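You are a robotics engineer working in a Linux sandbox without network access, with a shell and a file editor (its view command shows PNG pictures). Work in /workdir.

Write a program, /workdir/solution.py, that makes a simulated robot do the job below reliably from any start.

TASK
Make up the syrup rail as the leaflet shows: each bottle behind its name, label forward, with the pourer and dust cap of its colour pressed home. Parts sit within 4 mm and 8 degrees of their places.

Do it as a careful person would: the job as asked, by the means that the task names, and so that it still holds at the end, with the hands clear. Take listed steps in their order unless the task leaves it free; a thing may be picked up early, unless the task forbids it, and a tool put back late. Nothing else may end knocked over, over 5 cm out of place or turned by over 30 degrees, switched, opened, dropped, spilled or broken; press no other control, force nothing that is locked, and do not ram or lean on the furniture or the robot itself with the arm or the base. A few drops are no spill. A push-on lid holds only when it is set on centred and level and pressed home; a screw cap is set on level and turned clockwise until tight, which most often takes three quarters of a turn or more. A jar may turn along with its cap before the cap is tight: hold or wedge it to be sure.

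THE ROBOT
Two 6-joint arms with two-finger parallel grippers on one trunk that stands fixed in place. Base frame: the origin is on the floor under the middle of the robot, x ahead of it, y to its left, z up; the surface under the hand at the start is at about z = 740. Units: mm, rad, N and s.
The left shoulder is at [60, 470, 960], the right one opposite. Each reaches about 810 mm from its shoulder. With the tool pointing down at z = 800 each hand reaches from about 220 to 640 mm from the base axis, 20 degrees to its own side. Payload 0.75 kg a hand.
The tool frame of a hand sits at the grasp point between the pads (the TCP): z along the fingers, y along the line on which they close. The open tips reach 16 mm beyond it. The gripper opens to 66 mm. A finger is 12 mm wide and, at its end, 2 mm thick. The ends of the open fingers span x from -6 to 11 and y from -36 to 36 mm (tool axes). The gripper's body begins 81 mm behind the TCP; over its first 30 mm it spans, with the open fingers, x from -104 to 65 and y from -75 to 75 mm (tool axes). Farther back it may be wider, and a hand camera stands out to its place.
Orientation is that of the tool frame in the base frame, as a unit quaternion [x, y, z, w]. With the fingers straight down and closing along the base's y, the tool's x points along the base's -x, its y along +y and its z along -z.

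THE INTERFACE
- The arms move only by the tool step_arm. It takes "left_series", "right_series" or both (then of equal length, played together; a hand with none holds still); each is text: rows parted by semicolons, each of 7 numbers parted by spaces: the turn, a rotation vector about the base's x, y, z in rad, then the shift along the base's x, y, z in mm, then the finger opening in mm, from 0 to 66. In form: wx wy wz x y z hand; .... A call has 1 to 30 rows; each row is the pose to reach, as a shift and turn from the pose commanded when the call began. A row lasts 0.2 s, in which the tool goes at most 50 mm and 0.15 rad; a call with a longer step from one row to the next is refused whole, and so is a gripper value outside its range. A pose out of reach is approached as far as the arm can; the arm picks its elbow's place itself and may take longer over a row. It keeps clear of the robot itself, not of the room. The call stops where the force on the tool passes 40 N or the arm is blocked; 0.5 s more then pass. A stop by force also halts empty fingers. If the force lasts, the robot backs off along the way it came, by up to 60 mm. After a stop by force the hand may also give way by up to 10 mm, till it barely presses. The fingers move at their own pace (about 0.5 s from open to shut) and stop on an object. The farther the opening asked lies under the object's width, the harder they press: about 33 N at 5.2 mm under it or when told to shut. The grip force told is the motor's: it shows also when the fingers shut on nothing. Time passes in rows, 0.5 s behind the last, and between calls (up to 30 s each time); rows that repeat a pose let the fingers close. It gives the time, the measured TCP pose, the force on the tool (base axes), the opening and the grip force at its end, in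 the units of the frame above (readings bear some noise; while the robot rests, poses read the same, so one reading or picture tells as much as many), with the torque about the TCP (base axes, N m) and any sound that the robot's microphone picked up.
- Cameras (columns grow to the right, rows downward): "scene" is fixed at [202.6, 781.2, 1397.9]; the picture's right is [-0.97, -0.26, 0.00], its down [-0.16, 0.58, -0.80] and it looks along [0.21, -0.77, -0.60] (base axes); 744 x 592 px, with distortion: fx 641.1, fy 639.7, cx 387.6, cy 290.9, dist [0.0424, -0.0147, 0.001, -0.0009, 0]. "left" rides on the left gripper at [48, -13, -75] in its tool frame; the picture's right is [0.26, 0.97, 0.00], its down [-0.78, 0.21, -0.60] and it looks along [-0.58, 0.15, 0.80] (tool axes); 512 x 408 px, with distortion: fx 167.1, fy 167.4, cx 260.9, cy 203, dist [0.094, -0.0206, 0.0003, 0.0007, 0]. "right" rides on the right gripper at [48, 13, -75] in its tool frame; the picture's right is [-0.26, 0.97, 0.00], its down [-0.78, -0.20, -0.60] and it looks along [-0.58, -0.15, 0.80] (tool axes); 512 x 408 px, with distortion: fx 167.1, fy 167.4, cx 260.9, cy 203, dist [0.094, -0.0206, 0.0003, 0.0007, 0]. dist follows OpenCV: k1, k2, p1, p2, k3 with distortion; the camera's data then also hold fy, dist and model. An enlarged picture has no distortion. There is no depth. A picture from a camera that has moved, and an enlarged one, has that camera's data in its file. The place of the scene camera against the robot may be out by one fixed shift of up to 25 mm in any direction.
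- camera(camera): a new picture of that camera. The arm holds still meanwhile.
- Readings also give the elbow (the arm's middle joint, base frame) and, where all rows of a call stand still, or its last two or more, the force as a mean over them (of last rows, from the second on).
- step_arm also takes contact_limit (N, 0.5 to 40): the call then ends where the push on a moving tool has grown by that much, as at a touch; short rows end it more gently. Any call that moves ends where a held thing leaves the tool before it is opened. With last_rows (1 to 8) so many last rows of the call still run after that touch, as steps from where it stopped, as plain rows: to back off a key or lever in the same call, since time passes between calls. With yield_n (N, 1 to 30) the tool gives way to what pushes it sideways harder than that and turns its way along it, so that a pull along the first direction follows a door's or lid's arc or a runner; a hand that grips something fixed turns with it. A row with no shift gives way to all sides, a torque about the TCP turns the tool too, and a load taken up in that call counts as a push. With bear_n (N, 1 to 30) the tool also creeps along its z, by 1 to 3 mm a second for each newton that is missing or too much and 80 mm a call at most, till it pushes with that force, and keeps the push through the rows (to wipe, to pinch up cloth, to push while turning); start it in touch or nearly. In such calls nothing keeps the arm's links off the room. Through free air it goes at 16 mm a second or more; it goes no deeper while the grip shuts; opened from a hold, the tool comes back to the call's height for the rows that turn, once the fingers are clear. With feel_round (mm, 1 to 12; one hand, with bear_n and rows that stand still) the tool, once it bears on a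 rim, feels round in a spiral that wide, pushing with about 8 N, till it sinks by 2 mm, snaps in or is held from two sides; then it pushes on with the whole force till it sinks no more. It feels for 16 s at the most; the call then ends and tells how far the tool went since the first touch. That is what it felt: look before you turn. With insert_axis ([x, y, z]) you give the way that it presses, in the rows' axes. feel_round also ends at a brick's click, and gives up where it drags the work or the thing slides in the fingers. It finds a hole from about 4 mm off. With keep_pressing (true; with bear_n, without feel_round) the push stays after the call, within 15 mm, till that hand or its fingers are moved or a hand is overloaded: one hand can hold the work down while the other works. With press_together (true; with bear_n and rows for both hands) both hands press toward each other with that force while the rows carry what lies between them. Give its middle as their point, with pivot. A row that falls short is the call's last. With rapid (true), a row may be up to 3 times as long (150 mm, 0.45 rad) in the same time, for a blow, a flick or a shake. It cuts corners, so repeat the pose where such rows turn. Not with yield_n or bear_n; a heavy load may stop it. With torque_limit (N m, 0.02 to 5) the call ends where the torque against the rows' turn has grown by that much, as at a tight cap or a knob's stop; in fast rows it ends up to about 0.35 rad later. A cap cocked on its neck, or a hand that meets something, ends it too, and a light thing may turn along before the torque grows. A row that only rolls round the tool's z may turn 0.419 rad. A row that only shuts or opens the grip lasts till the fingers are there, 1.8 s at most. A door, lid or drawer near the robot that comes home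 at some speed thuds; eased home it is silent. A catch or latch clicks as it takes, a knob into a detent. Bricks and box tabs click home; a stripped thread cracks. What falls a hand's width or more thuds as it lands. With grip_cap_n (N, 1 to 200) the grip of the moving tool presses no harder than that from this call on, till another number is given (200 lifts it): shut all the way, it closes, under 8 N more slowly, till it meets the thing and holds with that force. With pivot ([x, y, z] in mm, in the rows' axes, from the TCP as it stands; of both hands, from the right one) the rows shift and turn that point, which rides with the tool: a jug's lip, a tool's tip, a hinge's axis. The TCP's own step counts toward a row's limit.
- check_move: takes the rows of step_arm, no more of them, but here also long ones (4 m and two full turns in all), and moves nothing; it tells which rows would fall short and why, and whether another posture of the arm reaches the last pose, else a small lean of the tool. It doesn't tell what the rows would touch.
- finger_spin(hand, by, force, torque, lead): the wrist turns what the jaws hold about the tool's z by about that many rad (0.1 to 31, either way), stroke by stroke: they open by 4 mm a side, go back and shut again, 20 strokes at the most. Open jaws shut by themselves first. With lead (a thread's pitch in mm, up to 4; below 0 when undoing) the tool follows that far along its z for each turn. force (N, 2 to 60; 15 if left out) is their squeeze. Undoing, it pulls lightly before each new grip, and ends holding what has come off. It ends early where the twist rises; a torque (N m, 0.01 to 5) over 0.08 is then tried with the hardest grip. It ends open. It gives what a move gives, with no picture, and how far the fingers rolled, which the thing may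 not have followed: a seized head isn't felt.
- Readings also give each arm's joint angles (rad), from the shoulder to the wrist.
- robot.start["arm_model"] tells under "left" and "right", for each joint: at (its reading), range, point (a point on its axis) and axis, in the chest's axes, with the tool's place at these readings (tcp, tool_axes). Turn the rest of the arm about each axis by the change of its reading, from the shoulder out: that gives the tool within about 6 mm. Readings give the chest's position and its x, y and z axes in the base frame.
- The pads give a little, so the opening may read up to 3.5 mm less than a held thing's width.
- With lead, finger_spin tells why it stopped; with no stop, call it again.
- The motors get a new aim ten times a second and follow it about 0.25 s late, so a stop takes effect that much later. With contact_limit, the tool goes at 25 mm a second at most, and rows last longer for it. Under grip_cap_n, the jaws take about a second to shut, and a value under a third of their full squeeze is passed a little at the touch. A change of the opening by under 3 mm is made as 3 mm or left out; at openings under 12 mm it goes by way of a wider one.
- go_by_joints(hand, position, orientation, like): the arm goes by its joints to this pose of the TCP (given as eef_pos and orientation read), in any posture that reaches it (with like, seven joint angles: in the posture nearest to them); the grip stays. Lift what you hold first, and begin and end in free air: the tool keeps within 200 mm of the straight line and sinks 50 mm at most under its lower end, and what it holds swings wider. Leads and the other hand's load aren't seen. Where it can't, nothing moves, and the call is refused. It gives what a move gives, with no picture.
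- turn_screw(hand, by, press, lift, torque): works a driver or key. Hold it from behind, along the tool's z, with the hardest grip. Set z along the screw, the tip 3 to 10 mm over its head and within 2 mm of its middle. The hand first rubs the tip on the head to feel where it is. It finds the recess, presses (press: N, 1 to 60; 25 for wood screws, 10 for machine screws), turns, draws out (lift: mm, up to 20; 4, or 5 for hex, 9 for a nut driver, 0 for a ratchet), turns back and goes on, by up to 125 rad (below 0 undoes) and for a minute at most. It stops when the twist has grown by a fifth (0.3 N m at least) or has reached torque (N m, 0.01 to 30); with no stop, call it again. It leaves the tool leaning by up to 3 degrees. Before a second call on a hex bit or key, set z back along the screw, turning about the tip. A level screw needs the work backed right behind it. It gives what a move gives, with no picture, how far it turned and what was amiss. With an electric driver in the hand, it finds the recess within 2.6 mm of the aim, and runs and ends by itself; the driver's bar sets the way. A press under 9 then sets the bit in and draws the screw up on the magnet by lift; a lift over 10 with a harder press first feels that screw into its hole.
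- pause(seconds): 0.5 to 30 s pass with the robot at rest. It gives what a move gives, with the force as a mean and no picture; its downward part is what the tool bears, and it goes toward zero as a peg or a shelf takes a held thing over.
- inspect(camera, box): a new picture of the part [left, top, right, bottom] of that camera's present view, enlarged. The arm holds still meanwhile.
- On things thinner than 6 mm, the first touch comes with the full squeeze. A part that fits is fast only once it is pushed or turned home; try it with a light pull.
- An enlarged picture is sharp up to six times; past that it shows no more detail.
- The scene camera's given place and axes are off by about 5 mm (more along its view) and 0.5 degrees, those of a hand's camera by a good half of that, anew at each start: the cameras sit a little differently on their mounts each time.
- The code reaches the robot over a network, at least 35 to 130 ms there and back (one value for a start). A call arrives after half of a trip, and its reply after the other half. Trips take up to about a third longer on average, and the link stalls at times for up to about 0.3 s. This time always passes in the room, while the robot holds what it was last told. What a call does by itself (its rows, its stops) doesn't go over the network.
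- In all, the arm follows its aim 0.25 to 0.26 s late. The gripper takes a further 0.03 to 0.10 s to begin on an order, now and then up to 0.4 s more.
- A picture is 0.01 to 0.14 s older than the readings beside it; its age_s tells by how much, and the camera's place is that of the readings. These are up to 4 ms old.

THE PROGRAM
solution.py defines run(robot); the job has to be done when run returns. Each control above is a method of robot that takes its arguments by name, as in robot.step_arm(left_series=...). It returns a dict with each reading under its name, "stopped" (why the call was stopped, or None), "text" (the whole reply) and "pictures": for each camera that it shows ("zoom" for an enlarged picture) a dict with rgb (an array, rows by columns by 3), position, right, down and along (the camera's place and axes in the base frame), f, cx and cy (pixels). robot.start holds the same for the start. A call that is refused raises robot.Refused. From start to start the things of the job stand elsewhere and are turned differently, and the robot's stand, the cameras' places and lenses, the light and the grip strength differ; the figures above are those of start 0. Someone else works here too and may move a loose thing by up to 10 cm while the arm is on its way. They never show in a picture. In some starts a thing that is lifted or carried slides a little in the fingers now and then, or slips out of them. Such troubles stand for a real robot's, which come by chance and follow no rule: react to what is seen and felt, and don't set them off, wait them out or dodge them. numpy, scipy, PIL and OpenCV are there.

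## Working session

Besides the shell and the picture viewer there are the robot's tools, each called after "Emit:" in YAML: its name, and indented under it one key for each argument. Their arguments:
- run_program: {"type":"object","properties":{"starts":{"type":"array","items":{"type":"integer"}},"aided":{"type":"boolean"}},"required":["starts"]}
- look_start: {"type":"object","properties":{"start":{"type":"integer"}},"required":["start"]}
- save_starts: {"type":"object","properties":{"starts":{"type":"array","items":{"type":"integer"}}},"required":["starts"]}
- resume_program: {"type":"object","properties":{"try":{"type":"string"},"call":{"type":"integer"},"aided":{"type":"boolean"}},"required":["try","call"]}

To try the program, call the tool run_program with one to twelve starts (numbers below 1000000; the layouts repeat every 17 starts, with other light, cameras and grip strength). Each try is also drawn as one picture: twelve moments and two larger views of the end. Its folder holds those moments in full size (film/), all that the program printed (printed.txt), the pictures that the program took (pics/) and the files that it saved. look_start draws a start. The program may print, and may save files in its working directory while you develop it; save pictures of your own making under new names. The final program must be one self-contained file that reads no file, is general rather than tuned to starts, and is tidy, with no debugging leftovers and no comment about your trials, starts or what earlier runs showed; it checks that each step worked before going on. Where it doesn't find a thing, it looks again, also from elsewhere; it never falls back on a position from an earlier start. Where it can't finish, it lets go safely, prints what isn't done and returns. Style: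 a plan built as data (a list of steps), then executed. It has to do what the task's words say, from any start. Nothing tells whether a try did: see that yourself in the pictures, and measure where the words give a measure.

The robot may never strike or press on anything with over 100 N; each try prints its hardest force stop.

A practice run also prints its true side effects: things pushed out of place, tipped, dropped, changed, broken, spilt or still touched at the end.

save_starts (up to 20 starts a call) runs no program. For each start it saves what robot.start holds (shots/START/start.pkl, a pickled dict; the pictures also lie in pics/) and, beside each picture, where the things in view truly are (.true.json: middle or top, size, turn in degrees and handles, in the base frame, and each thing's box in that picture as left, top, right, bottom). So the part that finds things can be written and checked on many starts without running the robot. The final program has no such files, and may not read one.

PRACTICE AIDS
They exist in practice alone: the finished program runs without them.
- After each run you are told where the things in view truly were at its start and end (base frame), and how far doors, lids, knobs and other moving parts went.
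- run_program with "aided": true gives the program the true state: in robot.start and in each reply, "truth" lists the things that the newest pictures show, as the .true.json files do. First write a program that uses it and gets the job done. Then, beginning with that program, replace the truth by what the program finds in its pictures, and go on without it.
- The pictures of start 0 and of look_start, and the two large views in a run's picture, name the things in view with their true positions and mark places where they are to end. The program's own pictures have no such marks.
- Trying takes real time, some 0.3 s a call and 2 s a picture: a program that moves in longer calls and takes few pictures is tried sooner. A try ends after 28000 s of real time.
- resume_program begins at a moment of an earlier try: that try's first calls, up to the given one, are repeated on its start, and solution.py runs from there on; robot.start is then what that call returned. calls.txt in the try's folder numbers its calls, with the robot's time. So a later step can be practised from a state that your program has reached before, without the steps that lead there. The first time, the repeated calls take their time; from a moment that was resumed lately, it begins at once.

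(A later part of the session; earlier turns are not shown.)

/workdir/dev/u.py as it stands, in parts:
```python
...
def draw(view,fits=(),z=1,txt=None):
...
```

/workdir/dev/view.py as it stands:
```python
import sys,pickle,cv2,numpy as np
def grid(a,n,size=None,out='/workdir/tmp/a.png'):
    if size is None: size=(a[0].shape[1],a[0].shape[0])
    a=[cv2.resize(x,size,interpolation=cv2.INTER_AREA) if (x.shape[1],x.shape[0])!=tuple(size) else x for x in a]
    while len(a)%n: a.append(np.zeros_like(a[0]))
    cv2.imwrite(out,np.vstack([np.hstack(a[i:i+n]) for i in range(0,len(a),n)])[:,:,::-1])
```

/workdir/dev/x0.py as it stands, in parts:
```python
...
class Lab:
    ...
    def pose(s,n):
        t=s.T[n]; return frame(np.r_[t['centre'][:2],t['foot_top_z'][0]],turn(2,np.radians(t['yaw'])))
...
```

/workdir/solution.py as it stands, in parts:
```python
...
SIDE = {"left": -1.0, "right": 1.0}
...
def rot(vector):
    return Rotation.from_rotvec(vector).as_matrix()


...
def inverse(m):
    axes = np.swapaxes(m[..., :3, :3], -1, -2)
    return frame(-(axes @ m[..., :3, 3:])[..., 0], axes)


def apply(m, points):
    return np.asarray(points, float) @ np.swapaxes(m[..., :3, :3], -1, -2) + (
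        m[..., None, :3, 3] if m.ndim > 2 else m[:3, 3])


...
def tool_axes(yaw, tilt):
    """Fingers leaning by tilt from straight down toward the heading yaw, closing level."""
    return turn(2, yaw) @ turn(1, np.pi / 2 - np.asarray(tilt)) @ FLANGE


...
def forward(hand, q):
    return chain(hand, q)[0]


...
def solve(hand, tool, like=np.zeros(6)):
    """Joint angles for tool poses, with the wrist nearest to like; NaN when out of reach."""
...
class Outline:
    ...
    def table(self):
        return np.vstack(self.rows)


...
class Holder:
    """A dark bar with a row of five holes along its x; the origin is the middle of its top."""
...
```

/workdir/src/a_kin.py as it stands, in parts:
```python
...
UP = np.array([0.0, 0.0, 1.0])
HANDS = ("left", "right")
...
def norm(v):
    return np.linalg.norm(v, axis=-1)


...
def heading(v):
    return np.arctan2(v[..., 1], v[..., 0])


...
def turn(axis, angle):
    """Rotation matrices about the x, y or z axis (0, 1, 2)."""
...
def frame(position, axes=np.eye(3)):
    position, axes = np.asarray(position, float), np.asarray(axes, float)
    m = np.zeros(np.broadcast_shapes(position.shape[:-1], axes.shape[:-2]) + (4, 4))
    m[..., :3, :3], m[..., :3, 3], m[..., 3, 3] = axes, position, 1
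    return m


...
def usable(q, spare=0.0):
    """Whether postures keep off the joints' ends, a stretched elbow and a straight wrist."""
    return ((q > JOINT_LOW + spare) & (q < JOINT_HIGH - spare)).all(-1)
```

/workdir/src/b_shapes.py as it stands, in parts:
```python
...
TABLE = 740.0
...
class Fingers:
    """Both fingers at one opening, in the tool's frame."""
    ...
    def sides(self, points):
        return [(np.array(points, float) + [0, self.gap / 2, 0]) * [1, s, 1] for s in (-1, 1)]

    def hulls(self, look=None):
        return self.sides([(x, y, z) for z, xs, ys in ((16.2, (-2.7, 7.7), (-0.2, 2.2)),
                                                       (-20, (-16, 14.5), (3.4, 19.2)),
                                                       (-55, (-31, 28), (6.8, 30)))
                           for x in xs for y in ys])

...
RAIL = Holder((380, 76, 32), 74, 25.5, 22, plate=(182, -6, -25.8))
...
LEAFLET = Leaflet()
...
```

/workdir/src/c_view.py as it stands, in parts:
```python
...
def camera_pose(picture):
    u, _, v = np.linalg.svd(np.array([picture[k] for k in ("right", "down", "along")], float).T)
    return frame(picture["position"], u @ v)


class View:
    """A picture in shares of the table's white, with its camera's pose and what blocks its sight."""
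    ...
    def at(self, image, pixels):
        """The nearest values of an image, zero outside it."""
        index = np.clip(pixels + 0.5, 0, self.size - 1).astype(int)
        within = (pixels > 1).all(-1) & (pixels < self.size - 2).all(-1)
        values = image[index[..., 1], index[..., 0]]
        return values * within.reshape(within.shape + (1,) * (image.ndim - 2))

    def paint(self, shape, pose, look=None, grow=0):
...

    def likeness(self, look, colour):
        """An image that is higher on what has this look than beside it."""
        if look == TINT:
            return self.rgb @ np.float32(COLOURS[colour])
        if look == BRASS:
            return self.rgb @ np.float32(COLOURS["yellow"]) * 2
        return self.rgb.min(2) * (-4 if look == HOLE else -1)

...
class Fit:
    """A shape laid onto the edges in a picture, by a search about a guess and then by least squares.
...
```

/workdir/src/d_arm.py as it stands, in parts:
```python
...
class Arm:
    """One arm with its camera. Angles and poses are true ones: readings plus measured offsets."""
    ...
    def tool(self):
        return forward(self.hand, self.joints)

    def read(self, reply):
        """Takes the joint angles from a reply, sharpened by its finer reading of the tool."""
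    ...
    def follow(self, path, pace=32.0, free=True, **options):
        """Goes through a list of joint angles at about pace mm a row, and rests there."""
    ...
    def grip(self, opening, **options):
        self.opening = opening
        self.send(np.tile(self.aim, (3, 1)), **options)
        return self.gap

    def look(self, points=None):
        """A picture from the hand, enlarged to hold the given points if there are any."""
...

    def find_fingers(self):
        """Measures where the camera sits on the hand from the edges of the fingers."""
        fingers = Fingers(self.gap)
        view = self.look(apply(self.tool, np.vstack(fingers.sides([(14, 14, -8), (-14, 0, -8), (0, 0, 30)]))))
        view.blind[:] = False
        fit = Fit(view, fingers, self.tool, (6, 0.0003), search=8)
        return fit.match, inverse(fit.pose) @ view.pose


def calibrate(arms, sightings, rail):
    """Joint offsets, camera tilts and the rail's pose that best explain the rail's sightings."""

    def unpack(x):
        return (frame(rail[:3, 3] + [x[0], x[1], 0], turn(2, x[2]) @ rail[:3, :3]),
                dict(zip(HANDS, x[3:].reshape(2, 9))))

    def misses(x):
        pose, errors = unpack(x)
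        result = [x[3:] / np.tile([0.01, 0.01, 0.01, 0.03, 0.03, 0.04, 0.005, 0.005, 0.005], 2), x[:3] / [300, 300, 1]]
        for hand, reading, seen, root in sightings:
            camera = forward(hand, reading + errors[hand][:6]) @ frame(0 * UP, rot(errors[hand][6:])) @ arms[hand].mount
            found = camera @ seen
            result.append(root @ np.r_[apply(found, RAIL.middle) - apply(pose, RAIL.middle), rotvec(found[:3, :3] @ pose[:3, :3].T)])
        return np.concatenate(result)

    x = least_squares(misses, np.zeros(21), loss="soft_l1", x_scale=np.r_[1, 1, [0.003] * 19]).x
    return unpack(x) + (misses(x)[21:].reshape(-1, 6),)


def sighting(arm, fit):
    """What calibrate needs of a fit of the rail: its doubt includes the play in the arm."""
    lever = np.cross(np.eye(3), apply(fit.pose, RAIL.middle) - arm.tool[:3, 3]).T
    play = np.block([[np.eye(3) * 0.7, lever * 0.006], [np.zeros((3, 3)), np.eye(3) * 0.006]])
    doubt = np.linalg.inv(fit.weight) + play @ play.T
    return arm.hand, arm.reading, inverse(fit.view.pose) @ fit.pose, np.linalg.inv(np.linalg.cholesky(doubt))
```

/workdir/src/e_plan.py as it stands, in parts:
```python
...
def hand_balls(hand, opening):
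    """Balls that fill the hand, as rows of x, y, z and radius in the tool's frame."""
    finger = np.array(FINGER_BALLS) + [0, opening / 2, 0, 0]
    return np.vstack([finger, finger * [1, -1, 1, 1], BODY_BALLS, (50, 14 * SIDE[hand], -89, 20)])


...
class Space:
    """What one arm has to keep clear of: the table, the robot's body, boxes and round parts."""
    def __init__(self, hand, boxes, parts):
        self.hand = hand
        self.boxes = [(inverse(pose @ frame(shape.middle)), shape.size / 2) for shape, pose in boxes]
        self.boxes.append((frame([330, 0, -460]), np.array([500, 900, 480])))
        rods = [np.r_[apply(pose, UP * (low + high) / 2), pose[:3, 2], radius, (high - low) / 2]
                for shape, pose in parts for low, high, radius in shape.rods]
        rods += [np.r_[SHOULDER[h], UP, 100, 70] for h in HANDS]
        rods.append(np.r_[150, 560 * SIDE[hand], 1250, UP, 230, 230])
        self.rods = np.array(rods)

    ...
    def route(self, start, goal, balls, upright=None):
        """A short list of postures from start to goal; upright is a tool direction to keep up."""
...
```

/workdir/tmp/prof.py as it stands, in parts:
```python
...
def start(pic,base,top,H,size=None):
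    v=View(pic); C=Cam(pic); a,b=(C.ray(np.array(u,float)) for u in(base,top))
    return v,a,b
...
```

View /workdir/tmp/a.png

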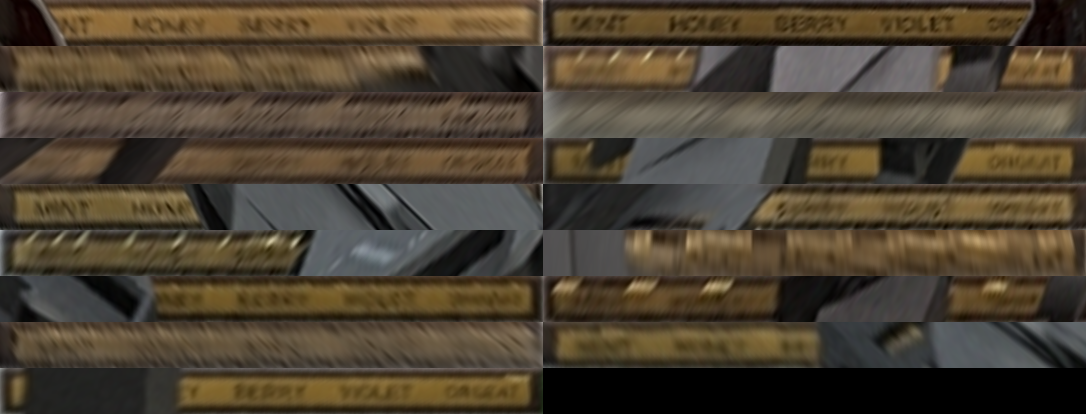

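```bash
cd /workdir; sed -i 's/frame(\[330, 0, -460\]), np.array(\[500, 900, 480\])/frame([322, 0, -466]), np.array([500, 900, 480])/' src/e_plan.py
cat > src/f_find.py <<'E'

# ---------------------------------------------------------------- finding things

CELL = 4.0
FIELD = np.stack(np.meshgrid(np.arange(180, 860, CELL), np.arange(-660, 660, CELL), [0.0], indexing="ij"), -1)[:, :, 0]


def from_above(views, height, without=()):
    """How dark the field is at a height: 1 for dark, -1 for bare table, near 0 where unseen."""
    total, count = 0.0, 0.3
    for view in views:
        pixels = view.pixels(FIELD + UP * height)
        shown = view.at(~view.hidden(without), pixels)
        total = total + shown * np.clip((0.58 - view.at(view.rgb.min(2), pixels)) / 0.15, -1, 1)
        count = count + shown
    return np.float32(total / count)


def bar_guesses(views, shape, without=()):
    """Likely poses of a rail or block that lies across the table, the likeliest first."""
    dark = from_above(views, TABLE + shape.size[2], without)
    (length, width), guesses = shape.size[:2] / 2, []
    span = np.arange(-60, 61) * CELL
    for yaw in -np.pi / 2 + np.radians(np.arange(-42, 43, 3)):
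        x, y, _ = np.moveaxis(np.stack(np.meshgrid(span, span, [0.0], indexing="ij"), -1)[:, :, 0] @ turn(2, yaw), -1, 0)
        within, beyond, beside = np.abs(x) < length, np.abs(np.abs(x) - length - 20) < 14, np.abs(y) < width
        areas = (within & beside, within & (np.abs(y - width - 18) < 12), within & (np.abs(y + width + 22) < 12), beyond & beside)
        bar, back, front, ends = (cv2.filter2D(dark, -1, np.float32(a / a.sum()), borderType=cv2.BORDER_CONSTANT) for a in areas)
        score = 2 * bar - 1.5 * np.maximum(back, front) - 0.7 * ends
        i = np.unravel_index(score.argmax(), score.shape)
        guesses.append((score[i], frame(FIELD[i] + UP * (TABLE + shape.size[2]), turn(2, yaw))))
    guesses.sort(key=lambda guess: -guess[0])
    return [pose for k, (_, pose) in enumerate(guesses)
            if all(norm(pose[:3, 3] - other[:3, 3]) > 30 for _, other in guesses[:k])][:3]


def flat(pose, height):
    """The same pose set level at a height."""
    return frame(np.r_[pose[:2, 3], height], turn(2, heading(pose[:3, 0])))
E
python3 - <<'E'
s=open('/workdir/src/c_view.py').read()
s=s.replace('''    def likeness(self''','''    def hidden(self, things, grow=2):
        """Where the fingers or any of these (shape, pose) pairs lie in the picture."""
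        return np.any([self.blind] + [self.paint(shape, pose, grow=grow) for shape, pose in things], 0)

    def likeness(self''')
open('/workdir/src/c_view.py','w').write(s)
s=open('/workdir/src/b_shapes.py').read()
s=s.replace('''        return self.sides([(x, y, z) for z, xs, ys in ((16.2, (-2.7, 7.7), (-0.2, 2.2)),
                                                       (-20, (-16, 14.5), (3.4, 19.2)),
                                                       (-55, (-31, 28), (6.8, 30)))
                           for x in xs for y in ys])''','''        cuts = [[(x, y, z) for x in xs for y in ys] for z, xs, ys in (
            (16.2, (-2.7, 7.7), (-0.2, 2.2)), (-20, (-16, 14.5), (3.4, 19.2)), (-52, (-31, 28), (6.6, 30)),
            (-84, (-31, 20), (0, 36)))]
        return [hull for a, b in zip(cuts, cuts[1:]) for hull in self.sides(a + b)]''')
open('/workdir/src/b_shapes.py','w').write(s)
E
cat > tmp/t.py <<'E'
exec(open('dev/u.py').read())
ALL=pickle.load(open('tmp/all.pkl','rb')); a=[]
for s in range(17):
    S=pickle.load(open(f'shots/{s}/start.pkl','rb')); r=ALL[s]['bottle rail']; o=[]
    for h in HANDS:
        p=S['pictures'][h]; px=p['rgb'].reshape(-1,3); m=px.min(1); wh=np.median(px[m>=np.percentile(m,85)],0)
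        v=View(p,camera_pose(p),wh); v.blind=v.paint(Fingers(66),frame(S[h+'_eef_pos'],Rotation.from_quat(S[h+'_orientation']).as_matrix()),grow=9)
        t0=time.time(); G=bar_guesses([v],RAIL); t1=time.time()-t0; F=[Fit(v,RAIL,g,(40,.1),search=40) for g in G]
        o.append([(int(norm(f.pose[:2,3]-r['centre'][:2])),round(f.match,2),round(float(f.seen),2)) for f in F])
    print(s,o,round(t1,2))
E
python3 tmp/t.py
```

```text
0 [[(3, 1.0, 0.62), (420, 0.34, 0.88), (112, 0.29, 0.6)], [(9, 1.0, 0.45), (455, 0.17, 0.95), (212, 0.22, 0.9)]] 0.32
1 [[(17, 1.0, 0.47), (219, 0.21, 0.82), (369, 0.27, 0.73)], [(234, 0.24, 0.98), (235, 0.24, 0.99), (278, 0.37, 0.84)]] 0.33
2 [[(5, 1.0, 0.34), (209, 0.35, 0.82), (222, 0.32, 0.69)], [(3, 1.0, 0.46), (260, 0.35, 0.96), (421, 0.4, 0.67)]] 0.34
3 [[(77, 0.26, 0.71), (6, 1.0, 0.37), (281, 0.34, 0.96)], [(198, 0.27, 0.97), (185, 0.22, 0.98), (351, 0.13, 1.0)]] 0.37
4 [[(23, 1.0, 0.49), (64, 0.3, 0.76), (262, 0.2, 0.82)], [(216, 0.43, 1.0), (466, 0.49, 1.0), (12, 0.99, 0.57)]] 0.38
5 [[(9, 1.0, 0.8), (231, 0.24, 0.75), (78, 0.22, 0.92)], [(9, 0.99, 0.5), (368, 0.14, 1.0), (445, 0.19, 0.86)]] 0.35
6 [[(17, 1.0, 0.46), (372, 0.14, 0.95), (191, 0.2, 0.7)], [(210, 0.31, 0.95), (303, 0.32, 0.8), (233, 0.25, 0.93)]] 0.35
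7 [[(356, 0.17, 0.99), (240, 0.31, 0.91), (6, 1.0, 0.39)], [(236, 0.24, 0.99), (317, 0.41, 0.98), (474, 0.22, 0.88)]] 0.35
8 [[(307, 0.11, 1.0), (6, 1.0, 0.34), (327, 0.12, 1.0)], [(19, 0.99, 0.62), (223, 0.24, 0.94), (208, 0.16, 1.0)]] 0.33
9 [[(74, 0.28, 0.58), (484, 0.33, 0.89), (448, 0.27, 0.97)], [(21, 1.0, 0.34), (21, 1.0, 0.34), (120, 0.28, 0.57)]] 0.37
10 [[(15, 1.0, 0.71), (250, 0.26, 0.65), (364, 0.27, 1.0)], [(327, 0.18, 0.88), (23, 0.64, 0.72), (202, 0.28, 0.84)]] 0.41
11 [[(10, 0.99, 0.46), (345, 0.44, 0.7), (294, 0.28, 0.96)], [(30, 1.0, 0.84), (144, 0.61, 1.0), (97, 0.24, 1.0)]] 0.38
12 [[(446, 0.2, 0.93), (19, 1.0, 0.38), (182, 0.21, 0.93)], [(246, 0.28, 0.58), (69, 0.78, 0.47), (333, 0.21, 0.93)]] 0.37
13 [[(382, 0.13, 0.86), (261, 0.27, 1.0), (11, 0.99, 0.43)], [(204, 0.3, 1.0), (510, 0.12, 0.97), (276, 0.26, 1.0)]] 0.36
14 [[(395, 0.31, 1.0), (506, 0.23, 0.85), (498, 0.34, 1.0)], [(3, 1.0, 0.74), (235, 0.27, 1.0), (80, 0.23, 0.72)]] 0.35
15 [[(384, 0.09, 1.0), (709, 0.12, 0.9), (469, 0.09, 0.95)], [(20, 0.88, 0.92), (46, 0.18, 0.94), (229, 0.24, 0.88)]] 0.35
16 [[(11, 1.0, 0.73), (65, 0.36, 0.76), (645, 0.17, 0.81)], [(7, 1.0, 0.75), (116, 0.21, 0.99), (163, 0.13, 0.97)]] 0.35
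```

```bash
cd /workdir; python3 - <<'E'
s=open('src/d_arm.py').read()
a=s.index("    def find_fingers("); b=s.index("def calibrate(")
s=s[:a]+'''    def balance(self):
        """Takes the camera's colour cast from the white table."""
        view = self.look()
        pixels = view.pixels(FIELD[30:110:2, 80:250:2] + UP * TABLE)
        colours = view.at(view.rgb, pixels)[view.at(~view.blind, pixels)]
        white = self.cast * np.median(colours[colours.min(1) >= np.median(colours.min(1))], 0)
        self.cast = white / white.mean()

    def find_fingers(self):
        """How well the fingers' edges were found, and where they say that the camera sits."""
        fingers = Fingers(self.gap)
        view = self.look(apply(self.tool, np.vstack(fingers.sides([(14, 14, -8), (-14, 0, -8), (0, 0, 30)]))))
        view.blind[:] = False
        fit = Fit(view, fingers, self.tool, (6, 0.0003), search=8)
        return fit.match, inverse(fit.pose) @ view.pose


'''+s[b:]
open('src/d_arm.py','w').write(s)
E
cat > src/g_bench.py <<'E'

# ---------------------------------------------------------------- the bench

PARK = (300, 500, 1080, 0.0, 0.1)
LOOKOUTS = [(410, 110, 1040, -0.2, 0.0), (470, 330, 1040, -1.2, 0.0), (540, 470, 1040, -1.9, 0.0),
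            (540, 370, 1040, 0.1, 0.0), (450, 140, 1040, 1.3, 0.0), (310, 250, 1040, 0.0, 0.0)]
RAIL_VIEWS = [(-40, 110, 985, -0.6, 0.4), (-60, 0, 975, -0.3, 0.75), (-110, 40, 1000, -1.2, 0.5),
              (-150, 60, 975, -0.1, 1.0), (-90, 200, 1000, -1.5, 0.35)]


def posture(hand, x, y, z, yaw, tilt, about=(0, 0)):
    """Joint angles for a pose given for the left hand, mirrored for the right."""
    k = -SIDE[hand]
    return solve(hand, frame([about[0] + x, about[1] + k * y, z], tool_axes(k * yaw, tilt)))


class Bench:
    """What is known of the things on the table, and the arms that look at them."""

    def __init__(self, robot):
        self.arms = {hand: Arm(robot, hand) for hand in HANDS}
        self.rail = self.block = self.leaflet = None

    def space(self, hand):
        return Space(hand, [(Holder((900, 1400, 150), 0, 0, 0), frame([700, 0, 890]))], [])

    def travel(self, arm, goal):
        other = self.arms[HANDS[arm.hand == "left"]]
        self.park(other)
        arm.follow(self.space(arm.hand).route(arm.joints, goal, hand_balls(arm.hand, arm.opening)))

    def park(self, arm):
        goal = posture(arm.hand, *PARK)
        if np.abs(arm.joints - goal).max() > 0.1:
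            arm.follow(self.space(arm.hand).route(arm.joints, goal, hand_balls(arm.hand, arm.opening)))

    def find_rail(self, view):
        fits = [Fit(view, RAIL, guess, (40, 0.1), search=40) for guess in bar_guesses([view], RAIL)]
        best = max(fits, key=lambda fit: fit.found)
        fits += [Fit(view, RAIL, best.pose @ frame(hole), (10, 0.05), search=8) for hole in RAIL.holes[[1, 3]]]
        best = max(fits, key=lambda fit: fit.match * fit.seen ** 0.3)
        return flat(best.pose, TABLE + RAIL.size[2]) if best.match > 0.8 and best.seen > 0.45 else None

    def start(self):
        """Looks over the table with both hands and measures how the arms and cameras are off."""
        shots, sightings = [], []
        for arm in self.arms.values():
            self.park(arm)
        for hand, arm in self.arms.items():
            mounts = []
            for k, lookout in enumerate(LOOKOUTS):
                arm.opening = 30 + 8 * (k % 2)
                self.travel(arm, posture(hand, *lookout))
                if k == 0:
                    arm.balance()
                mounts.append(arm.find_fingers())
                arm.grip(66)
                shots.append((arm, arm.reading, arm.look(), arm.mount))
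                if self.rail is None:
                    self.rail = self.find_rail(shots[-1][2])
            print(hand, [(round(m, 2), p[:3, 3].round(1).tolist()) for m, p in mounts])
            arm.mount[:3, 3] = np.median([pose[:3, 3] for _, pose in sorted(mounts, key=lambda m: -m[0])[:4]], 0)
            for lookout in RAIL_VIEWS:
                q = posture(hand, *lookout, about=self.rail[:2, 3])
                if usable(q):
                    arm.opening = 20
                    self.travel(arm, q)
                    shots.append((arm, arm.reading, arm.look(), arm.mount))
        for arm, reading, view, _ in shots:
            view.pose = forward(arm.hand, reading) @ arm.mount
            fit = Fit(view, RAIL, self.rail, (40, 0.1), search=50)
            if fit.match > 0.75 and fit.seen > 0.3:
                sightings.append(sighting(arm.hand, reading, fit))
        self.rail, errors, res = calibrate(self.arms, sightings, self.rail)
        print(len(shots), norm(res).round(1))
        for hand, arm in self.arms.items():
            arm.offsets = errors[hand][:6]
            arm.mount = frame(0 * UP, rot(errors[hand][6:])) @ arm.mount
        for arm, reading, view, _ in shots:
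            view.pose = forward(arm.hand, reading + arm.offsets) @ arm.mount
        return [view for _, _, view, _ in shots]
E
python3 - <<'E'
s=open('/workdir/src/d_arm.py').read()
s=s.replace("def sighting(arm, fit):","def sighting(hand, reading, fit):").replace("RAIL.middle) - arm.tool[:3, 3]).T","RAIL.middle) - fit.view.eye).T").replace("return arm.hand, arm.reading, inverse","return hand, reading, inverse")
open('/workdir/src/d_arm.py','w').write(s)
E
cat > dev/x5.py <<'E'

import pickle
def run(robot):
    T={}
    cam=robot.camera
    def camera(**k):
        r=cam(**k)
        for x in r.get('truth') or []: T[x['name']]=x
        return r
    class R:
        def __getattr__(s,n): return camera if n=='camera' else getattr(robot,n)
    b=Bench(R()); V=b.start(); print(b.rail[:3,3],T['bottle rail']['centre'])
    pickle.dump(([dict(v.__dict__,rgb=v.rgb.astype(np.float16)) for v in V],b.rail,T,{h:(a.offsets,a.mount,a.cast) for h,a in b.arms.items()}),open('survey.pkl','wb'))
E
cat > build.sh <<'E'
#!/bin/bash
cd /workdir; cat src/[a-z]_*.py "$@" > solution.py; python3 -c "import solution"
E
./build.sh dev/x5.py; cat > tmp/t.py <<'E'
exec(open('dev/u.py').read())
for h in HANDS[:1]:
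    Q=[posture(h,*l) for l in [PARK]+LOOKOUTS]+[posture(h,*l,about=(530,-30)) for l in RAIL_VIEWS]
    sp=Bench.space(None,h)
    for a,b in zip(Q,Q[1:]):
        t=time.time(); print(b,usable(b),len(sp.route(a,b,hand_balls(h,40))) if usable(a) and usable(b) else '',round(time.time()-t,2))
E
python3 tmp/t.py
```

```text
[ 0.8   0.55  0.84 -0.    1.75  0.6 ] True 1 0.01
[ 0.33  0.25  1.3   0.    1.59 -0.87] True 1 0.01
[-0.    0.44  1.02  0.    1.68 -1.9 ] True 1 0.01
[ 0.21  0.49  0.94 -0.    1.71  0.31] True 1 0.01
[ 0.7   0.6   0.75 -0.    1.79  2.  ] True 1 0.0
[ 0.72 -0.08  1.74 -0.    1.49  0.72] True 1 0.01
[ 0.76  0.53  1.1  -0.07  1.11  0.18] True 1 0.01
[ 1.02  0.7   0.96 -0.59  0.95  0.94] True 1 0.01
[ 0.85  0.49  1.15  0.19  1.03 -0.41] True 1 0.01
[ 1.22  0.42  1.58 -1.15  0.98  1.74] True 1 0.01
[ 0.55  0.29  1.42  0.3   1.23 -1.02] True 1 0.01
```

Emit:
run_program:
  starts: [1,3,8,10,12,15]
  aided: true

```text
start 1: the program ran to its end; ended at 121 s after 73 calls; force stops 0; side effects: none; picture: runs/017_start1/film.png
truly, at the start (base frame, mm): bottle rail middle [572.0, -42.0, 756.0], turned -76.0 degrees; mint bottle middle [664.0, -422.0, 810.0], turned -43.0 degrees; honey bottle middle [693.0, 209.0, 810.0], turned -144.0 degrees; berry bottle middle [529.0, -309.0, 810.0], turned -129.0 degrees; violet bottle middle [582.0, 288.0, 810.0], turned -111.0 degrees; orgeat bottle middle [575.0, 205.0, 810.0], turned -91.0 degrees; green pourer middle [407.0, -295.0, 779.0], turned -90.0 degrees; green dust cap middle [517.0, 198.0, 756.0], turned -67.0 degrees; yellow pourer middle [404.0, -69.0, 753.0], turned -132.0 degrees; yellow dust cap middle [470.0, 307.0, 756.0], turned -63.0 degrees; red pourer middle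 [407.0, -345.0, 779.0], turned -90.0 degrees; red dust cap middle [380.0, 12.0, 748.0], turned -156.0 degrees; purple pourer middle [406.0, -195.0, 779.0], turned -90.0 degrees; purple dust cap middle [446.0, 239.0, 756.0], turned -89.0 degrees; blue pourer middle [407.0, -245.0, 779.0], turned -90.0 degrees; blue dust cap middle [436.0, 110.0, 756.0], turned -111.0 degrees
truly, at the end (base frame, mm): bottle rail middle [572.0, -42.0, 756.0], turned -76.0 degrees; mint bottle middle [664.0, -422.0, 810.0], turned -43.0 degrees; honey bottle middle [693.0, 209.0, 810.0], turned -144.0 degrees; berry bottle middle [529.0, -309.0, 810.0], turned -129.0 degrees; violet bottle middle [582.0, 288.0, 810.0], turned -111.0 degrees; orgeat bottle middle [575.0, 205.0, 810.0], turned -91.0 degrees; green pourer middle [407.0, -295.0, 779.0], turned -90.0 degrees; green dust cap middle [517.0, 198.0, 756.0], turned -67.0 degrees; yellow pourer middle [404.0, -69.0, 753.0], turned -132.0 degrees; yellow dust cap middle [470.0, 307.0, 756.0], turned -63.0 degrees; red pourer middle [407.0, -345.0, 779.0], turned -90.0 degrees; red dust cap middle [380.0, 12.0, 748.0], turned -156.0 degrees; purple pourer middle [406.0, -195.0, 779.0], turned -90.0 degrees; purple dust cap middle [446.0, 239.0, 756.0], turned -89.0 degrees; blue pourer middle [407.0, -245.0, 779.0], turned -90.0 degrees; blue dust cap middle [436.0, 110.0, 756.0], turned -111.0 degrees
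left [(0.9, [50.9, -12.6, -75.6]), (0.68, [50.4, -12.5, -74.4]), (0.79, [50.9, -12.6, -75.7]), (0.88, [50.6, -12.5, -75.0]), (0.9, [50.9, -12.6, -75.6]), (0.82, [50.6, -12.5, -74.9])]
right [(0.84, [49.4, 12.7, -79.3]), (0.97, [49.1, 12.7, -78.7]), (0.84, [49.4, 12.7, -79.2]), (0.98, [49.1, 12.7, -78.7]), (0.89, [49.3, 12.7, -79.1]), (0.95, [49.1, 12.7, -78.6])]
22 [1.8 1.  2.3 0.8 1.3 1.4 1.5 1.1 4.1 3.4 4.1 5.1 1.9 2.6 2.2 2.1 2.8 2.5
 3. ]
[575.69493391 -38.42971454 772.        ] [572.0, -42.0, 756.0]

start 3: the program ran to its end; ended at 118 s after 73 calls; force stops 0; side effects: none; picture: runs/017_start3/film.png
truly, at the start (base frame, mm): bottle rail middle [549.0, 3.0, 756.0], turned -94.0 degrees; mint bottle middle [477.0, -353.0, 810.0], turned -68.0 degrees; honey bottle middle [598.0, 260.0, 810.0], turned -125.0 degrees; berry bottle middle [667.0, -221.0, 810.0], turned -165.0 degrees; violet bottle middle [602.0, 369.0, 810.0], turned -78.0 degrees; orgeat bottle middle [500.0, 307.0, 810.0], turned -103.0 degrees; green pourer middle [428.0, -206.0, 779.0], turned -88.0 degrees; green dust cap middle [463.0, 158.0, 756.0], turned -128.0 degrees; yellow pourer middle [421.0, -56.0, 779.0], turned -88.0 degrees; yellow dust cap middle [479.0, 247.0, 756.0], turned -113.0 degrees; red pourer middle [430.0, -256.0, 779.0], turned -88.0 degrees; red dust cap middle [400.0, 15.0, 748.0], turned -134.0 degrees; purple pourer middle [423.0, -106.0, 779.0], turned -88.0 degrees; purple dust cap middle [429.0, 262.0, 748.0], turned 114.0 degrees; blue pourer middle [426.0, -156.0, 779.0], turned -88.0 degrees; blue dust cap middle [369.0, 141.0, 756.0], turned -86.0 degrees
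truly, at the end (base frame, mm): bottle rail middle [549.0, 3.0, 756.0], turned -94.0 degrees; mint bottle middle [477.0, -353.0, 810.0], turned -68.0 degrees; honey bottle middle [598.0, 260.0, 810.0], turned -125.0 degrees; berry bottle middle [667.0, -221.0, 810.0], turned -165.0 degrees; violet bottle middle [602.0, 369.0, 810.0], turned -78.0 degrees; orgeat bottle middle [500.0, 307.0, 810.0], turned -103.0 degrees; green pourer middle [428.0, -206.0, 779.0], turned -88.0 degrees; green dust cap middle [463.0, 158.0, 756.0], turned -128.0 degrees; yellow pourer middle [421.0, -56.0, 779.0], turned -88.0 degrees; yellow dust cap middle [479.0, 247.0, 756.0], turned -113.0 degrees; red pourer middle [430.0, -256.0, 779.0], turned -88.0 degrees; red dust cap middle [400.0, 15.0, 748.0], turned -134.0 degrees; purple pourer middle [423.0, -106.0, 779.0], turned -88.0 degrees; purple dust cap middle [429.0, 262.0, 748.0], turned 114.0 degrees; blue pourer middle [426.0, -156.0, 779.0], turned -88.0 degrees; blue dust cap middle [369.0, 141.0, 756.0], turned -86.0 degrees
left [(0.78, [49.9, -12.4, -74.4]), (0.67, [50.0, -12.4, -74.7]), (0.8, [49.9, -12.4, -74.5]), (0.93, [49.9, -12.4, -74.5]), (1.0, [49.9, -12.4, -74.4]), (0.97, [49.9, -12.4, -74.4])]
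right [(0.8, [46.3, 14.1, -75.8]), (0.91, [46.3, 14.1, -75.7]), (0.74, [46.3, 14.1, -75.7]), (0.97, [46.3, 14.1, -75.7]), (1.0, [46.3, 14.1, -75.6]), (0.84, [46.3, 14.1, -75.7])]
22 [2.9 2.  2.4 1.2 1.2 2.1 1.9 1.4 3.2 2.1 1.8 1.2 0.8 1.6 1.  2.1 1.7 2. ]
[556.70644007  -3.70782014 772.        ] [549.0, 3.0, 756.0]

start 8: the program ran to its end; ended at 113 s after 67 calls; force stops 0; side effects: none; picture: runs/017_start8/film.png
truly, at the start (base frame, mm): bottle rail middle [516.0, -143.0, 756.0], turned -87.0 degrees; mint bottle middle [523.0, -475.0, 810.0], turned -85.0 degrees; honey bottle middle [688.0, 113.0, 810.0], turned -97.0 degrees; berry bottle middle [616.0, -424.0, 810.0], turned -36.0 degrees; violet bottle middle [567.0, 236.0, 810.0], turned -78.0 degrees; orgeat bottle middle [606.0, 123.0, 810.0], turned -72.0 degrees; green pourer middle [411.0, -398.0, 779.0], turned -84.0 degrees; green dust cap middle [498.0, 109.0, 748.0], turned 45.0 degrees; yellow pourer middle [396.0, -248.0, 779.0], turned -84.0 degrees; yellow dust cap middle [466.0, 184.0, 748.0], turned 33.0 degrees; red pourer middle [416.0, -447.0, 779.0], turned -84.0 degrees; red dust cap middle [375.0, -72.0, 756.0], turned -78.0 degrees; purple pourer middle [401.0, -298.0, 779.0], turned -84.0 degrees; purple dust cap middle [437.0, 105.0, 756.0], turned -79.0 degrees; blue pourer middle [406.0, -348.0, 779.0], turned -84.0 degrees; blue dust cap middle [433.0, -127.0, 756.0], turned -71.0 degrees
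truly, at the end (base frame, mm): bottle rail middle [516.0, -143.0, 756.0], turned -87.0 degrees; mint bottle middle [523.0, -475.0, 810.0], turned -85.0 degrees; honey bottle middle [688.0, 113.0, 810.0], turned -97.0 degrees; berry bottle middle [616.0, -424.0, 810.0], turned -36.0 degrees; violet bottle middle [567.0, 236.0, 810.0], turned -78.0 degrees; orgeat bottle middle [606.0, 123.0, 810.0], turned -72.0 degrees; green pourer middle [411.0, -398.0, 779.0], turned -84.0 degrees; green dust cap middle [498.0, 109.0, 748.0], turned 45.0 degrees; yellow pourer middle [396.0, -248.0, 779.0], turned -84.0 degrees; yellow dust cap middle [466.0, 184.0, 748.0], turned 33.0 degrees; red pourer middle [416.0, -447.0, 779.0], turned -84.0 degrees; red dust cap middle [375.0, -72.0, 756.0], turned -78.0 degrees; purple pourer middle [401.0, -298.0, 779.0], turned -84.0 degrees; purple dust cap middle [437.0, 105.0, 756.0], turned -79.0 degrees; blue pourer middle [406.0, -348.0, 779.0], turned -84.0 degrees; blue dust cap middle [433.0, -127.0, 756.0], turned -71.0 degrees
left [(0.82, [46.2, -11.4, -73.3]), (0.78, [46.0, -11.3, -73.0]), (0.89, [46.1, -11.4, -73.3]), (0.93, [46.0, -11.3, -73.0]), (0.89, [46.1, -11.4, -73.4]), (0.9, [45.9, -11.3, -72.9])]
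right [(0.78, [49.4, 13.1, -74.8]), (0.58, [49.2, 13.1, -74.6]), (0.75, [49.3, 13.0, -74.6]), (0.83, [49.1, 12.9, -74.1]), (0.68, [49.2, 13.0, -74.4]), (0.83, [49.2, 13.0, -74.2])]
19 [ 4.7  1.9  3.2 17.6  2.3  2.8  3.3  3.   1.9  2.3  3.1  1.5  2.   1.9
  3.4  2.2]
[ 520.9723274  -147.75260319  772.        ] [516.0, -143.0, 756.0]

start 10: the program ran to its end; ended at 119 s after 73 calls; force stops 0; side effects: none; picture: runs/017_start10/film.png
truly, at the start (base frame, mm): bottle rail middle [470.0, -75.0, 756.0], turned -105.0 degrees; mint bottle middle [399.0, -478.0, 810.0], turned -61.0 degrees; honey bottle middle [544.0, 194.0, 810.0], turned 76.0 degrees; berry bottle middle [516.0, -370.0, 810.0], turned 97.0 degrees; violet bottle middle [390.0, 274.0, 810.0], turned -35.0 degrees; orgeat bottle middle [410.0, 181.0, 810.0], turned -87.0 degrees; green pourer middle [330.0, -339.0, 779.0], turned -83.0 degrees; green dust cap middle [275.0, 103.0, 756.0], turned -64.0 degrees; yellow pourer middle [317.0, -103.0, 753.0], turned 149.0 degrees; yellow dust cap middle [344.0, 110.0, 756.0], turned -85.0 degrees; red pourer middle [336.0, -388.0, 779.0], turned -83.0 degrees; red dust cap middle [273.0, -29.0, 756.0], turned -65.0 degrees; purple pourer middle [318.0, -240.0, 779.0], turned -83.0 degrees; purple dust cap middle [271.0, 167.0, 756.0], turned -99.0 degrees; blue pourer middle [324.0, -289.0, 779.0], turned -83.0 degrees; blue dust cap middle [322.0, -33.0, 756.0], turned -88.0 degrees
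truly, at the end (base frame, mm): bottle rail middle [470.0, -75.0, 756.0], turned -105.0 degrees; mint bottle middle [399.0, -478.0, 810.0], turned -61.0 degrees; honey bottle middle [544.0, 194.0, 810.0], turned 76.0 degrees; berry bottle middle [516.0, -370.0, 810.0], turned 97.0 degrees; violet bottle middle [390.0, 274.0, 810.0], turned -35.0 degrees; orgeat bottle middle [410.0, 181.0, 810.0], turned -87.0 degrees; green pourer middle [330.0, -339.0, 779.0], turned -83.0 degrees; green dust cap middle [275.0, 103.0, 756.0], turned -64.0 degrees; yellow pourer middle [317.0, -103.0, 753.0], turned 149.0 degrees; yellow dust cap middle [344.0, 110.0, 756.0], turned -85.0 degrees; red pourer middle [336.0, -388.0, 779.0], turned -83.0 degrees; red dust cap middle [273.0, -29.0, 756.0], turned -65.0 degrees; purple pourer middle [318.0, -240.0, 779.0], turned -83.0 degrees; purple dust cap middle [271.0, 167.0, 756.0], turned -99.0 degrees; blue pourer middle [324.0, -289.0, 779.0], turned -83.0 degrees; blue dust cap middle [322.0, -33.0, 756.0], turned -88.0 degrees
left [(0.62, [47.2, -13.9, -74.3]), (0.7, [47.1, -13.9, -73.3]), (0.79, [47.1, -13.9, -73.4]), (0.68, [47.1, -13.8, -74.2]), (0.6, [47.2, -13.9, -74.4]), (0.66, [47.1, -13.9, -73.3])]
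right [(0.78, [50.7, 12.3, -79.6]), (0.73, [50.6, 12.3, -79.4]), (0.77, [50.7, 12.3, -79.6]), (0.85, [50.5, 12.3, -79.3]), (0.79, [50.7, 12.3, -79.6]), (0.67, [50.5, 12.3, -79.2])]
22 [2.7 2.  2.2 2.  2.5 2.3 3.2 1.2 1.7 1.8 1.1 4.5 0.8 2.1 1.8 1.8]
[475.12938919 -82.00972986 772.        ] [470.0, -75.0, 756.0]

start 12: the program ran to its end; ended at 104 s after 67 calls; force stops 0; side effects: none; picture: runs/017_start12/film.png
truly, at the start (base frame, mm): bottle rail middle [534.0, -101.0, 756.0], turned -98.0 degrees; mint bottle middle [601.0, -474.0, 810.0], turned -57.0 degrees; honey bottle middle [564.0, 171.0, 810.0], turned -130.0 degrees; berry bottle middle [588.0, -385.0, 810.0], turned -110.0 degrees; violet bottle middle [411.0, 303.0, 810.0], turned -41.0 degrees; orgeat bottle middle [453.0, 216.0, 810.0], turned 64.0 degrees; green pourer middle [373.0, -342.0, 779.0], turned -76.0 degrees; green dust cap middle [339.0, 96.0, 756.0], turned -97.0 degrees; yellow pourer middle [364.0, -91.0, 753.0], turned 159.0 degrees; yellow dust cap middle [341.0, 198.0, 756.0], turned -117.0 degrees; red pourer middle [385.0, -390.0, 779.0], turned -76.0 degrees; red dust cap middle [429.0, 45.0, 748.0], turned -22.0 degrees; purple pourer middle [350.0, -245.0, 779.0], turned -76.0 degrees; purple dust cap middle [471.0, 123.0, 756.0], turned -75.0 degrees; blue pourer middle [362.0, -293.0, 779.0], turned -76.0 degrees; blue dust cap middle [433.0, -12.0, 748.0], turned -157.0 degrees
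truly, at the end (base frame, mm): bottle rail middle [534.0, -101.0, 756.0], turned -98.0 degrees; mint bottle middle [601.0, -474.0, 810.0], turned -57.0 degrees; honey bottle middle [564.0, 171.0, 810.0], turned -130.0 degrees; berry bottle middle [588.0, -385.0, 810.0], turned -110.0 degrees; violet bottle middle [411.0, 303.0, 810.0], turned -41.0 degrees; orgeat bottle middle [453.0, 216.0, 810.0], turned 64.0 degrees; green pourer middle [373.0, -342.0, 779.0], turned -76.0 degrees; green dust cap middle [339.0, 96.0, 756.0], turned -97.0 degrees; yellow pourer middle [364.0, -91.0, 753.0], turned 159.0 degrees; yellow dust cap middle [341.0, 198.0, 756.0], turned -117.0 degrees; red pourer middle [385.0, -390.0, 779.0], turned -76.0 degrees; red dust cap middle [429.0, 45.0, 748.0], turned -22.0 degrees; purple pourer middle [350.0, -245.0, 779.0], turned -76.0 degrees; purple dust cap middle [471.0, 123.0, 756.0], turned -75.0 degrees; blue pourer middle [362.0, -293.0, 779.0], turned -76.0 degrees; blue dust cap middle [433.0, -12.0, 748.0], turned -157.0 degrees
left [(0.62, [46.2, -11.2, -73.6]), (0.79, [46.1, -11.1, -73.3]), (0.8, [46.0, -11.0, -73.1]), (0.9, [46.0, -11.0, -73.0]), (0.67, [45.8, -11.1, -72.6]), (0.72, [46.1, -11.2, -73.4])]
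right [(0.72, [50.7, 16.3, -75.6]), (0.66, [51.0, 16.6, -76.6]), (0.76, [50.8, 16.3, -75.7]), (0.81, [50.5, 16.2, -75.0]), (0.72, [50.7, 16.3, -75.6]), (0.82, [50.7, 16.2, -75.5])]
19 [3.5 2.8 1.5 4.  2.7 2.8 2.3 1.2 1.5 1.5 1.9 1.8 1.9 2.3 1.8]
[534.43382668 -99.7376248  772.        ] [534.0, -101.0, 756.0]

start 15: the program ran to its end; ended at 110 s after 67 calls; force stops 0; side effects: none; picture: runs/017_start15/film.png
truly, at the start (base frame, mm): bottle rail middle [534.0, -141.0, 756.0], turned -105.0 degrees; mint bottle middle [560.0, -474.0, 810.0], turned -68.0 degrees; honey bottle middle [559.0, 159.0, 810.0], turned 60.0 degrees; berry bottle middle [697.0, -380.0, 810.0], turned 110.0 degrees; violet bottle middle [531.0, 265.0, 810.0], turned 7.0 degrees; orgeat bottle middle [466.0, 142.0, 810.0], turned -41.0 degrees; green pourer middle [364.0, -298.0, 779.0], turned -91.0 degrees; green dust cap middle [410.0, 20.0, 748.0], turned 135.0 degrees; yellow pourer middle [367.0, -148.0, 779.0], turned -91.0 degrees; yellow dust cap middle [381.0, 184.0, 756.0], turned -101.0 degrees; red pourer middle [364.0, -348.0, 779.0], turned -91.0 degrees; red dust cap middle [367.0, -83.0, 756.0], turned -117.0 degrees; purple pourer middle [366.0, -198.0, 779.0], turned -91.0 degrees; purple dust cap middle [340.0, 113.0, 756.0], turned -100.0 degrees; blue pourer middle [365.0, -248.0, 779.0], turned -91.0 degrees; blue dust cap middle [411.0, -41.0, 756.0], turned -53.0 degrees
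truly, at the end (base frame, mm): bottle rail middle [534.0, -141.0, 756.0], turned -105.0 degrees; mint bottle middle [560.0, -474.0, 810.0], turned -68.0 degrees; honey bottle middle [559.0, 159.0, 810.0], turned 60.0 degrees; berry bottle middle [697.0, -380.0, 810.0], turned 110.0 degrees; violet bottle middle [531.0, 265.0, 810.0], turned 7.0 degrees; orgeat bottle middle [466.0, 142.0, 810.0], turned -41.0 degrees; green pourer middle [364.0, -298.0, 779.0], turned -91.0 degrees; green dust cap middle [410.0, 20.0, 748.0], turned 135.0 degrees; yellow pourer middle [367.0, -148.0, 779.0], turned -91.0 degrees; red pourer middle [364.0, -348.0, 779.0], turned -91.0 degrees; red dust cap middle [367.0, -83.0, 756.0], turned -117.0 degrees; purple pourer middle [366.0, -198.0, 779.0], turned -91.0 degrees; purple dust cap middle [340.0, 113.0, 756.0], turned -100.0 degrees; blue pourer middle [365.0, -248.0, 779.0], turned -91.0 degrees; blue dust cap middle [411.0, -41.0, 756.0], turned -53.0 degrees; pourer block middle [365.0, -248.0, 749.0], turned -91.0 degrees
left [(0.72, [46.9, -9.0, -75.7]), (0.78, [47.0, -9.1, -75.8]), (0.93, [46.9, -9.0, -75.6]), (0.97, [47.0, -9.0, -75.7]), (0.82, [47.0, -9.1, -75.8]), (0.89, [46.9, -9.0, -75.6])]
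right [(0.8, [44.8, 12.9, -75.0]), (0.83, [44.8, 12.9, -75.0]), (0.93, [44.7, 12.8, -74.9]), (0.93, [44.8, 12.9, -74.9]), (0.87, [44.7, 12.9, -74.9]), (0.9, [44.8, 12.8, -75.0])]
19 [2.4 4.3 2.9 1.8 3.9 2.7 1.6 2.9 1.4 1.4 2.4 0.6 1.8 1.8 1.5]
[ 541.4440327  -143.24496376  772.        ] [534.0, -141.0, 756.0]
```

```bash
cd /workdir; cat >> dev/u.py <<'E'
def survey(f):
    V,rail,T,C=pickle.load(open(f,'rb')); out=[]
    for d in V:
        v=View.__new__(View); v.__dict__=dict(d,rgb=d['rgb'].astype(np.float32)); out.append(v)
    r=T['bottle rail']; W=rail@inverse(frame(np.r_[r['centre'][:2],772],turn(2,np.radians(r['yaw']))))
    for t in T.values(): t['c']=apply(W,t['centre']); t['y']=np.radians(t['yaw'])+heading(W[:3,0])
    return out,rail,T
E
cat > tmp/t.py <<'E'
exec(open('dev/u.py').read())
V,rail,T=survey('runs/017_start10/survey.pkl'); t=T['rail leaflet']; print(t)
P=frame(np.r_[t['c'][:2],740],turn(2,t['y']))@frame([0,-96,0])@LEAFLET.lean
a=[]
for v in V[:12]:
    im=draw(v); c=np.array([[-210,0,0],[210,0,0],[210,0,324],[-210,0,324],[-210,0,0]],float); pts=np.vstack([np.linspace(c[i],c[i+1],25) for i in range(4)])
    for p in v.pixels(apply(P,pts)):
        if np.abs(p).max()<3000: cv2.circle(im,tuple(p.astype(int)),1,(255,0,0),-1)
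    a.append(im[::-1,::-1])
grid(a,4,(448,357))
E
python3 tmp/t.py
```

```text
Traceback (most recent call last):
  File "/workdir/tmp/t.py", line 2, in <module>
    V,rail,T=survey('runs/017_start10/survey.pkl'); t=T['rail leaflet']; print(t)
                                                      ~^^^^^^^^^^^^^^^^
KeyError: 'rail leaflet'
```

View /workdir/tmp/a.png

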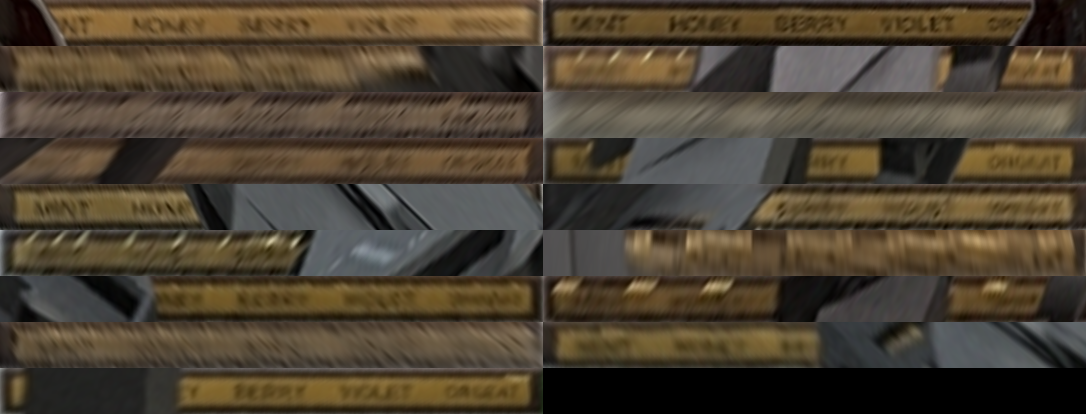

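```bash
cd /workdir; cat > tmp/t.py <<'E'
exec(open('dev/u.py').read())
for s in (10,12,15,8,3,1):
    V,rail,T=survey(f'runs/017_start{s}/survey.pkl'); t=T.get('rail leaflet'); print(s,t and (t['c'],t['yaw'],t['size'],t['foot_top_z']),'pourer block' in T)
    if t: keep=V,t
V,t=keep
P=frame(np.r_[t['c'][:2],740],turn(2,t['y']))@frame([0,-96,0])@LEAFLET.lean
a=[]
for v in V[:12]:
    im=draw(v); c=np.array([[-210,0,0],[210,0,0],[210,0,324],[-210,0,324],[-210,0,0]],float); pts=np.vstack([np.linspace(c[i],c[i+1],25) for i in range(4)])
    for p in v.pixels(apply(P,pts)):
        if np.abs(p).max()<3000: cv2.circle(im,tuple(p.astype(int)),1,(255,0,0),-1)
    a.append(im[::-1,::-1])
grid(a,4,(448,357))
E
python3 tmp/t.py
```

```text
10 None True
12 None True
15 None True
8 None False
3 None True
1 None FalseTraceback (most recent call last):
  File "/workdir/tmp/t.py", line 5, in <module>
    V,t=keep
        ^^^^
NameError: name 'keep' is not defined
```

```bash
cd /workdir; cat > tmp/t.py <<'E'
exec(open('dev/u.py').read())
V,rail,T=survey(f'runs/017_start10/survey.pkl')
grid([draw(v)[::-1,::-1] for v in V[:12]],4,(448,357))
E
python3 tmp/t.py
```

```text
(no output)
```

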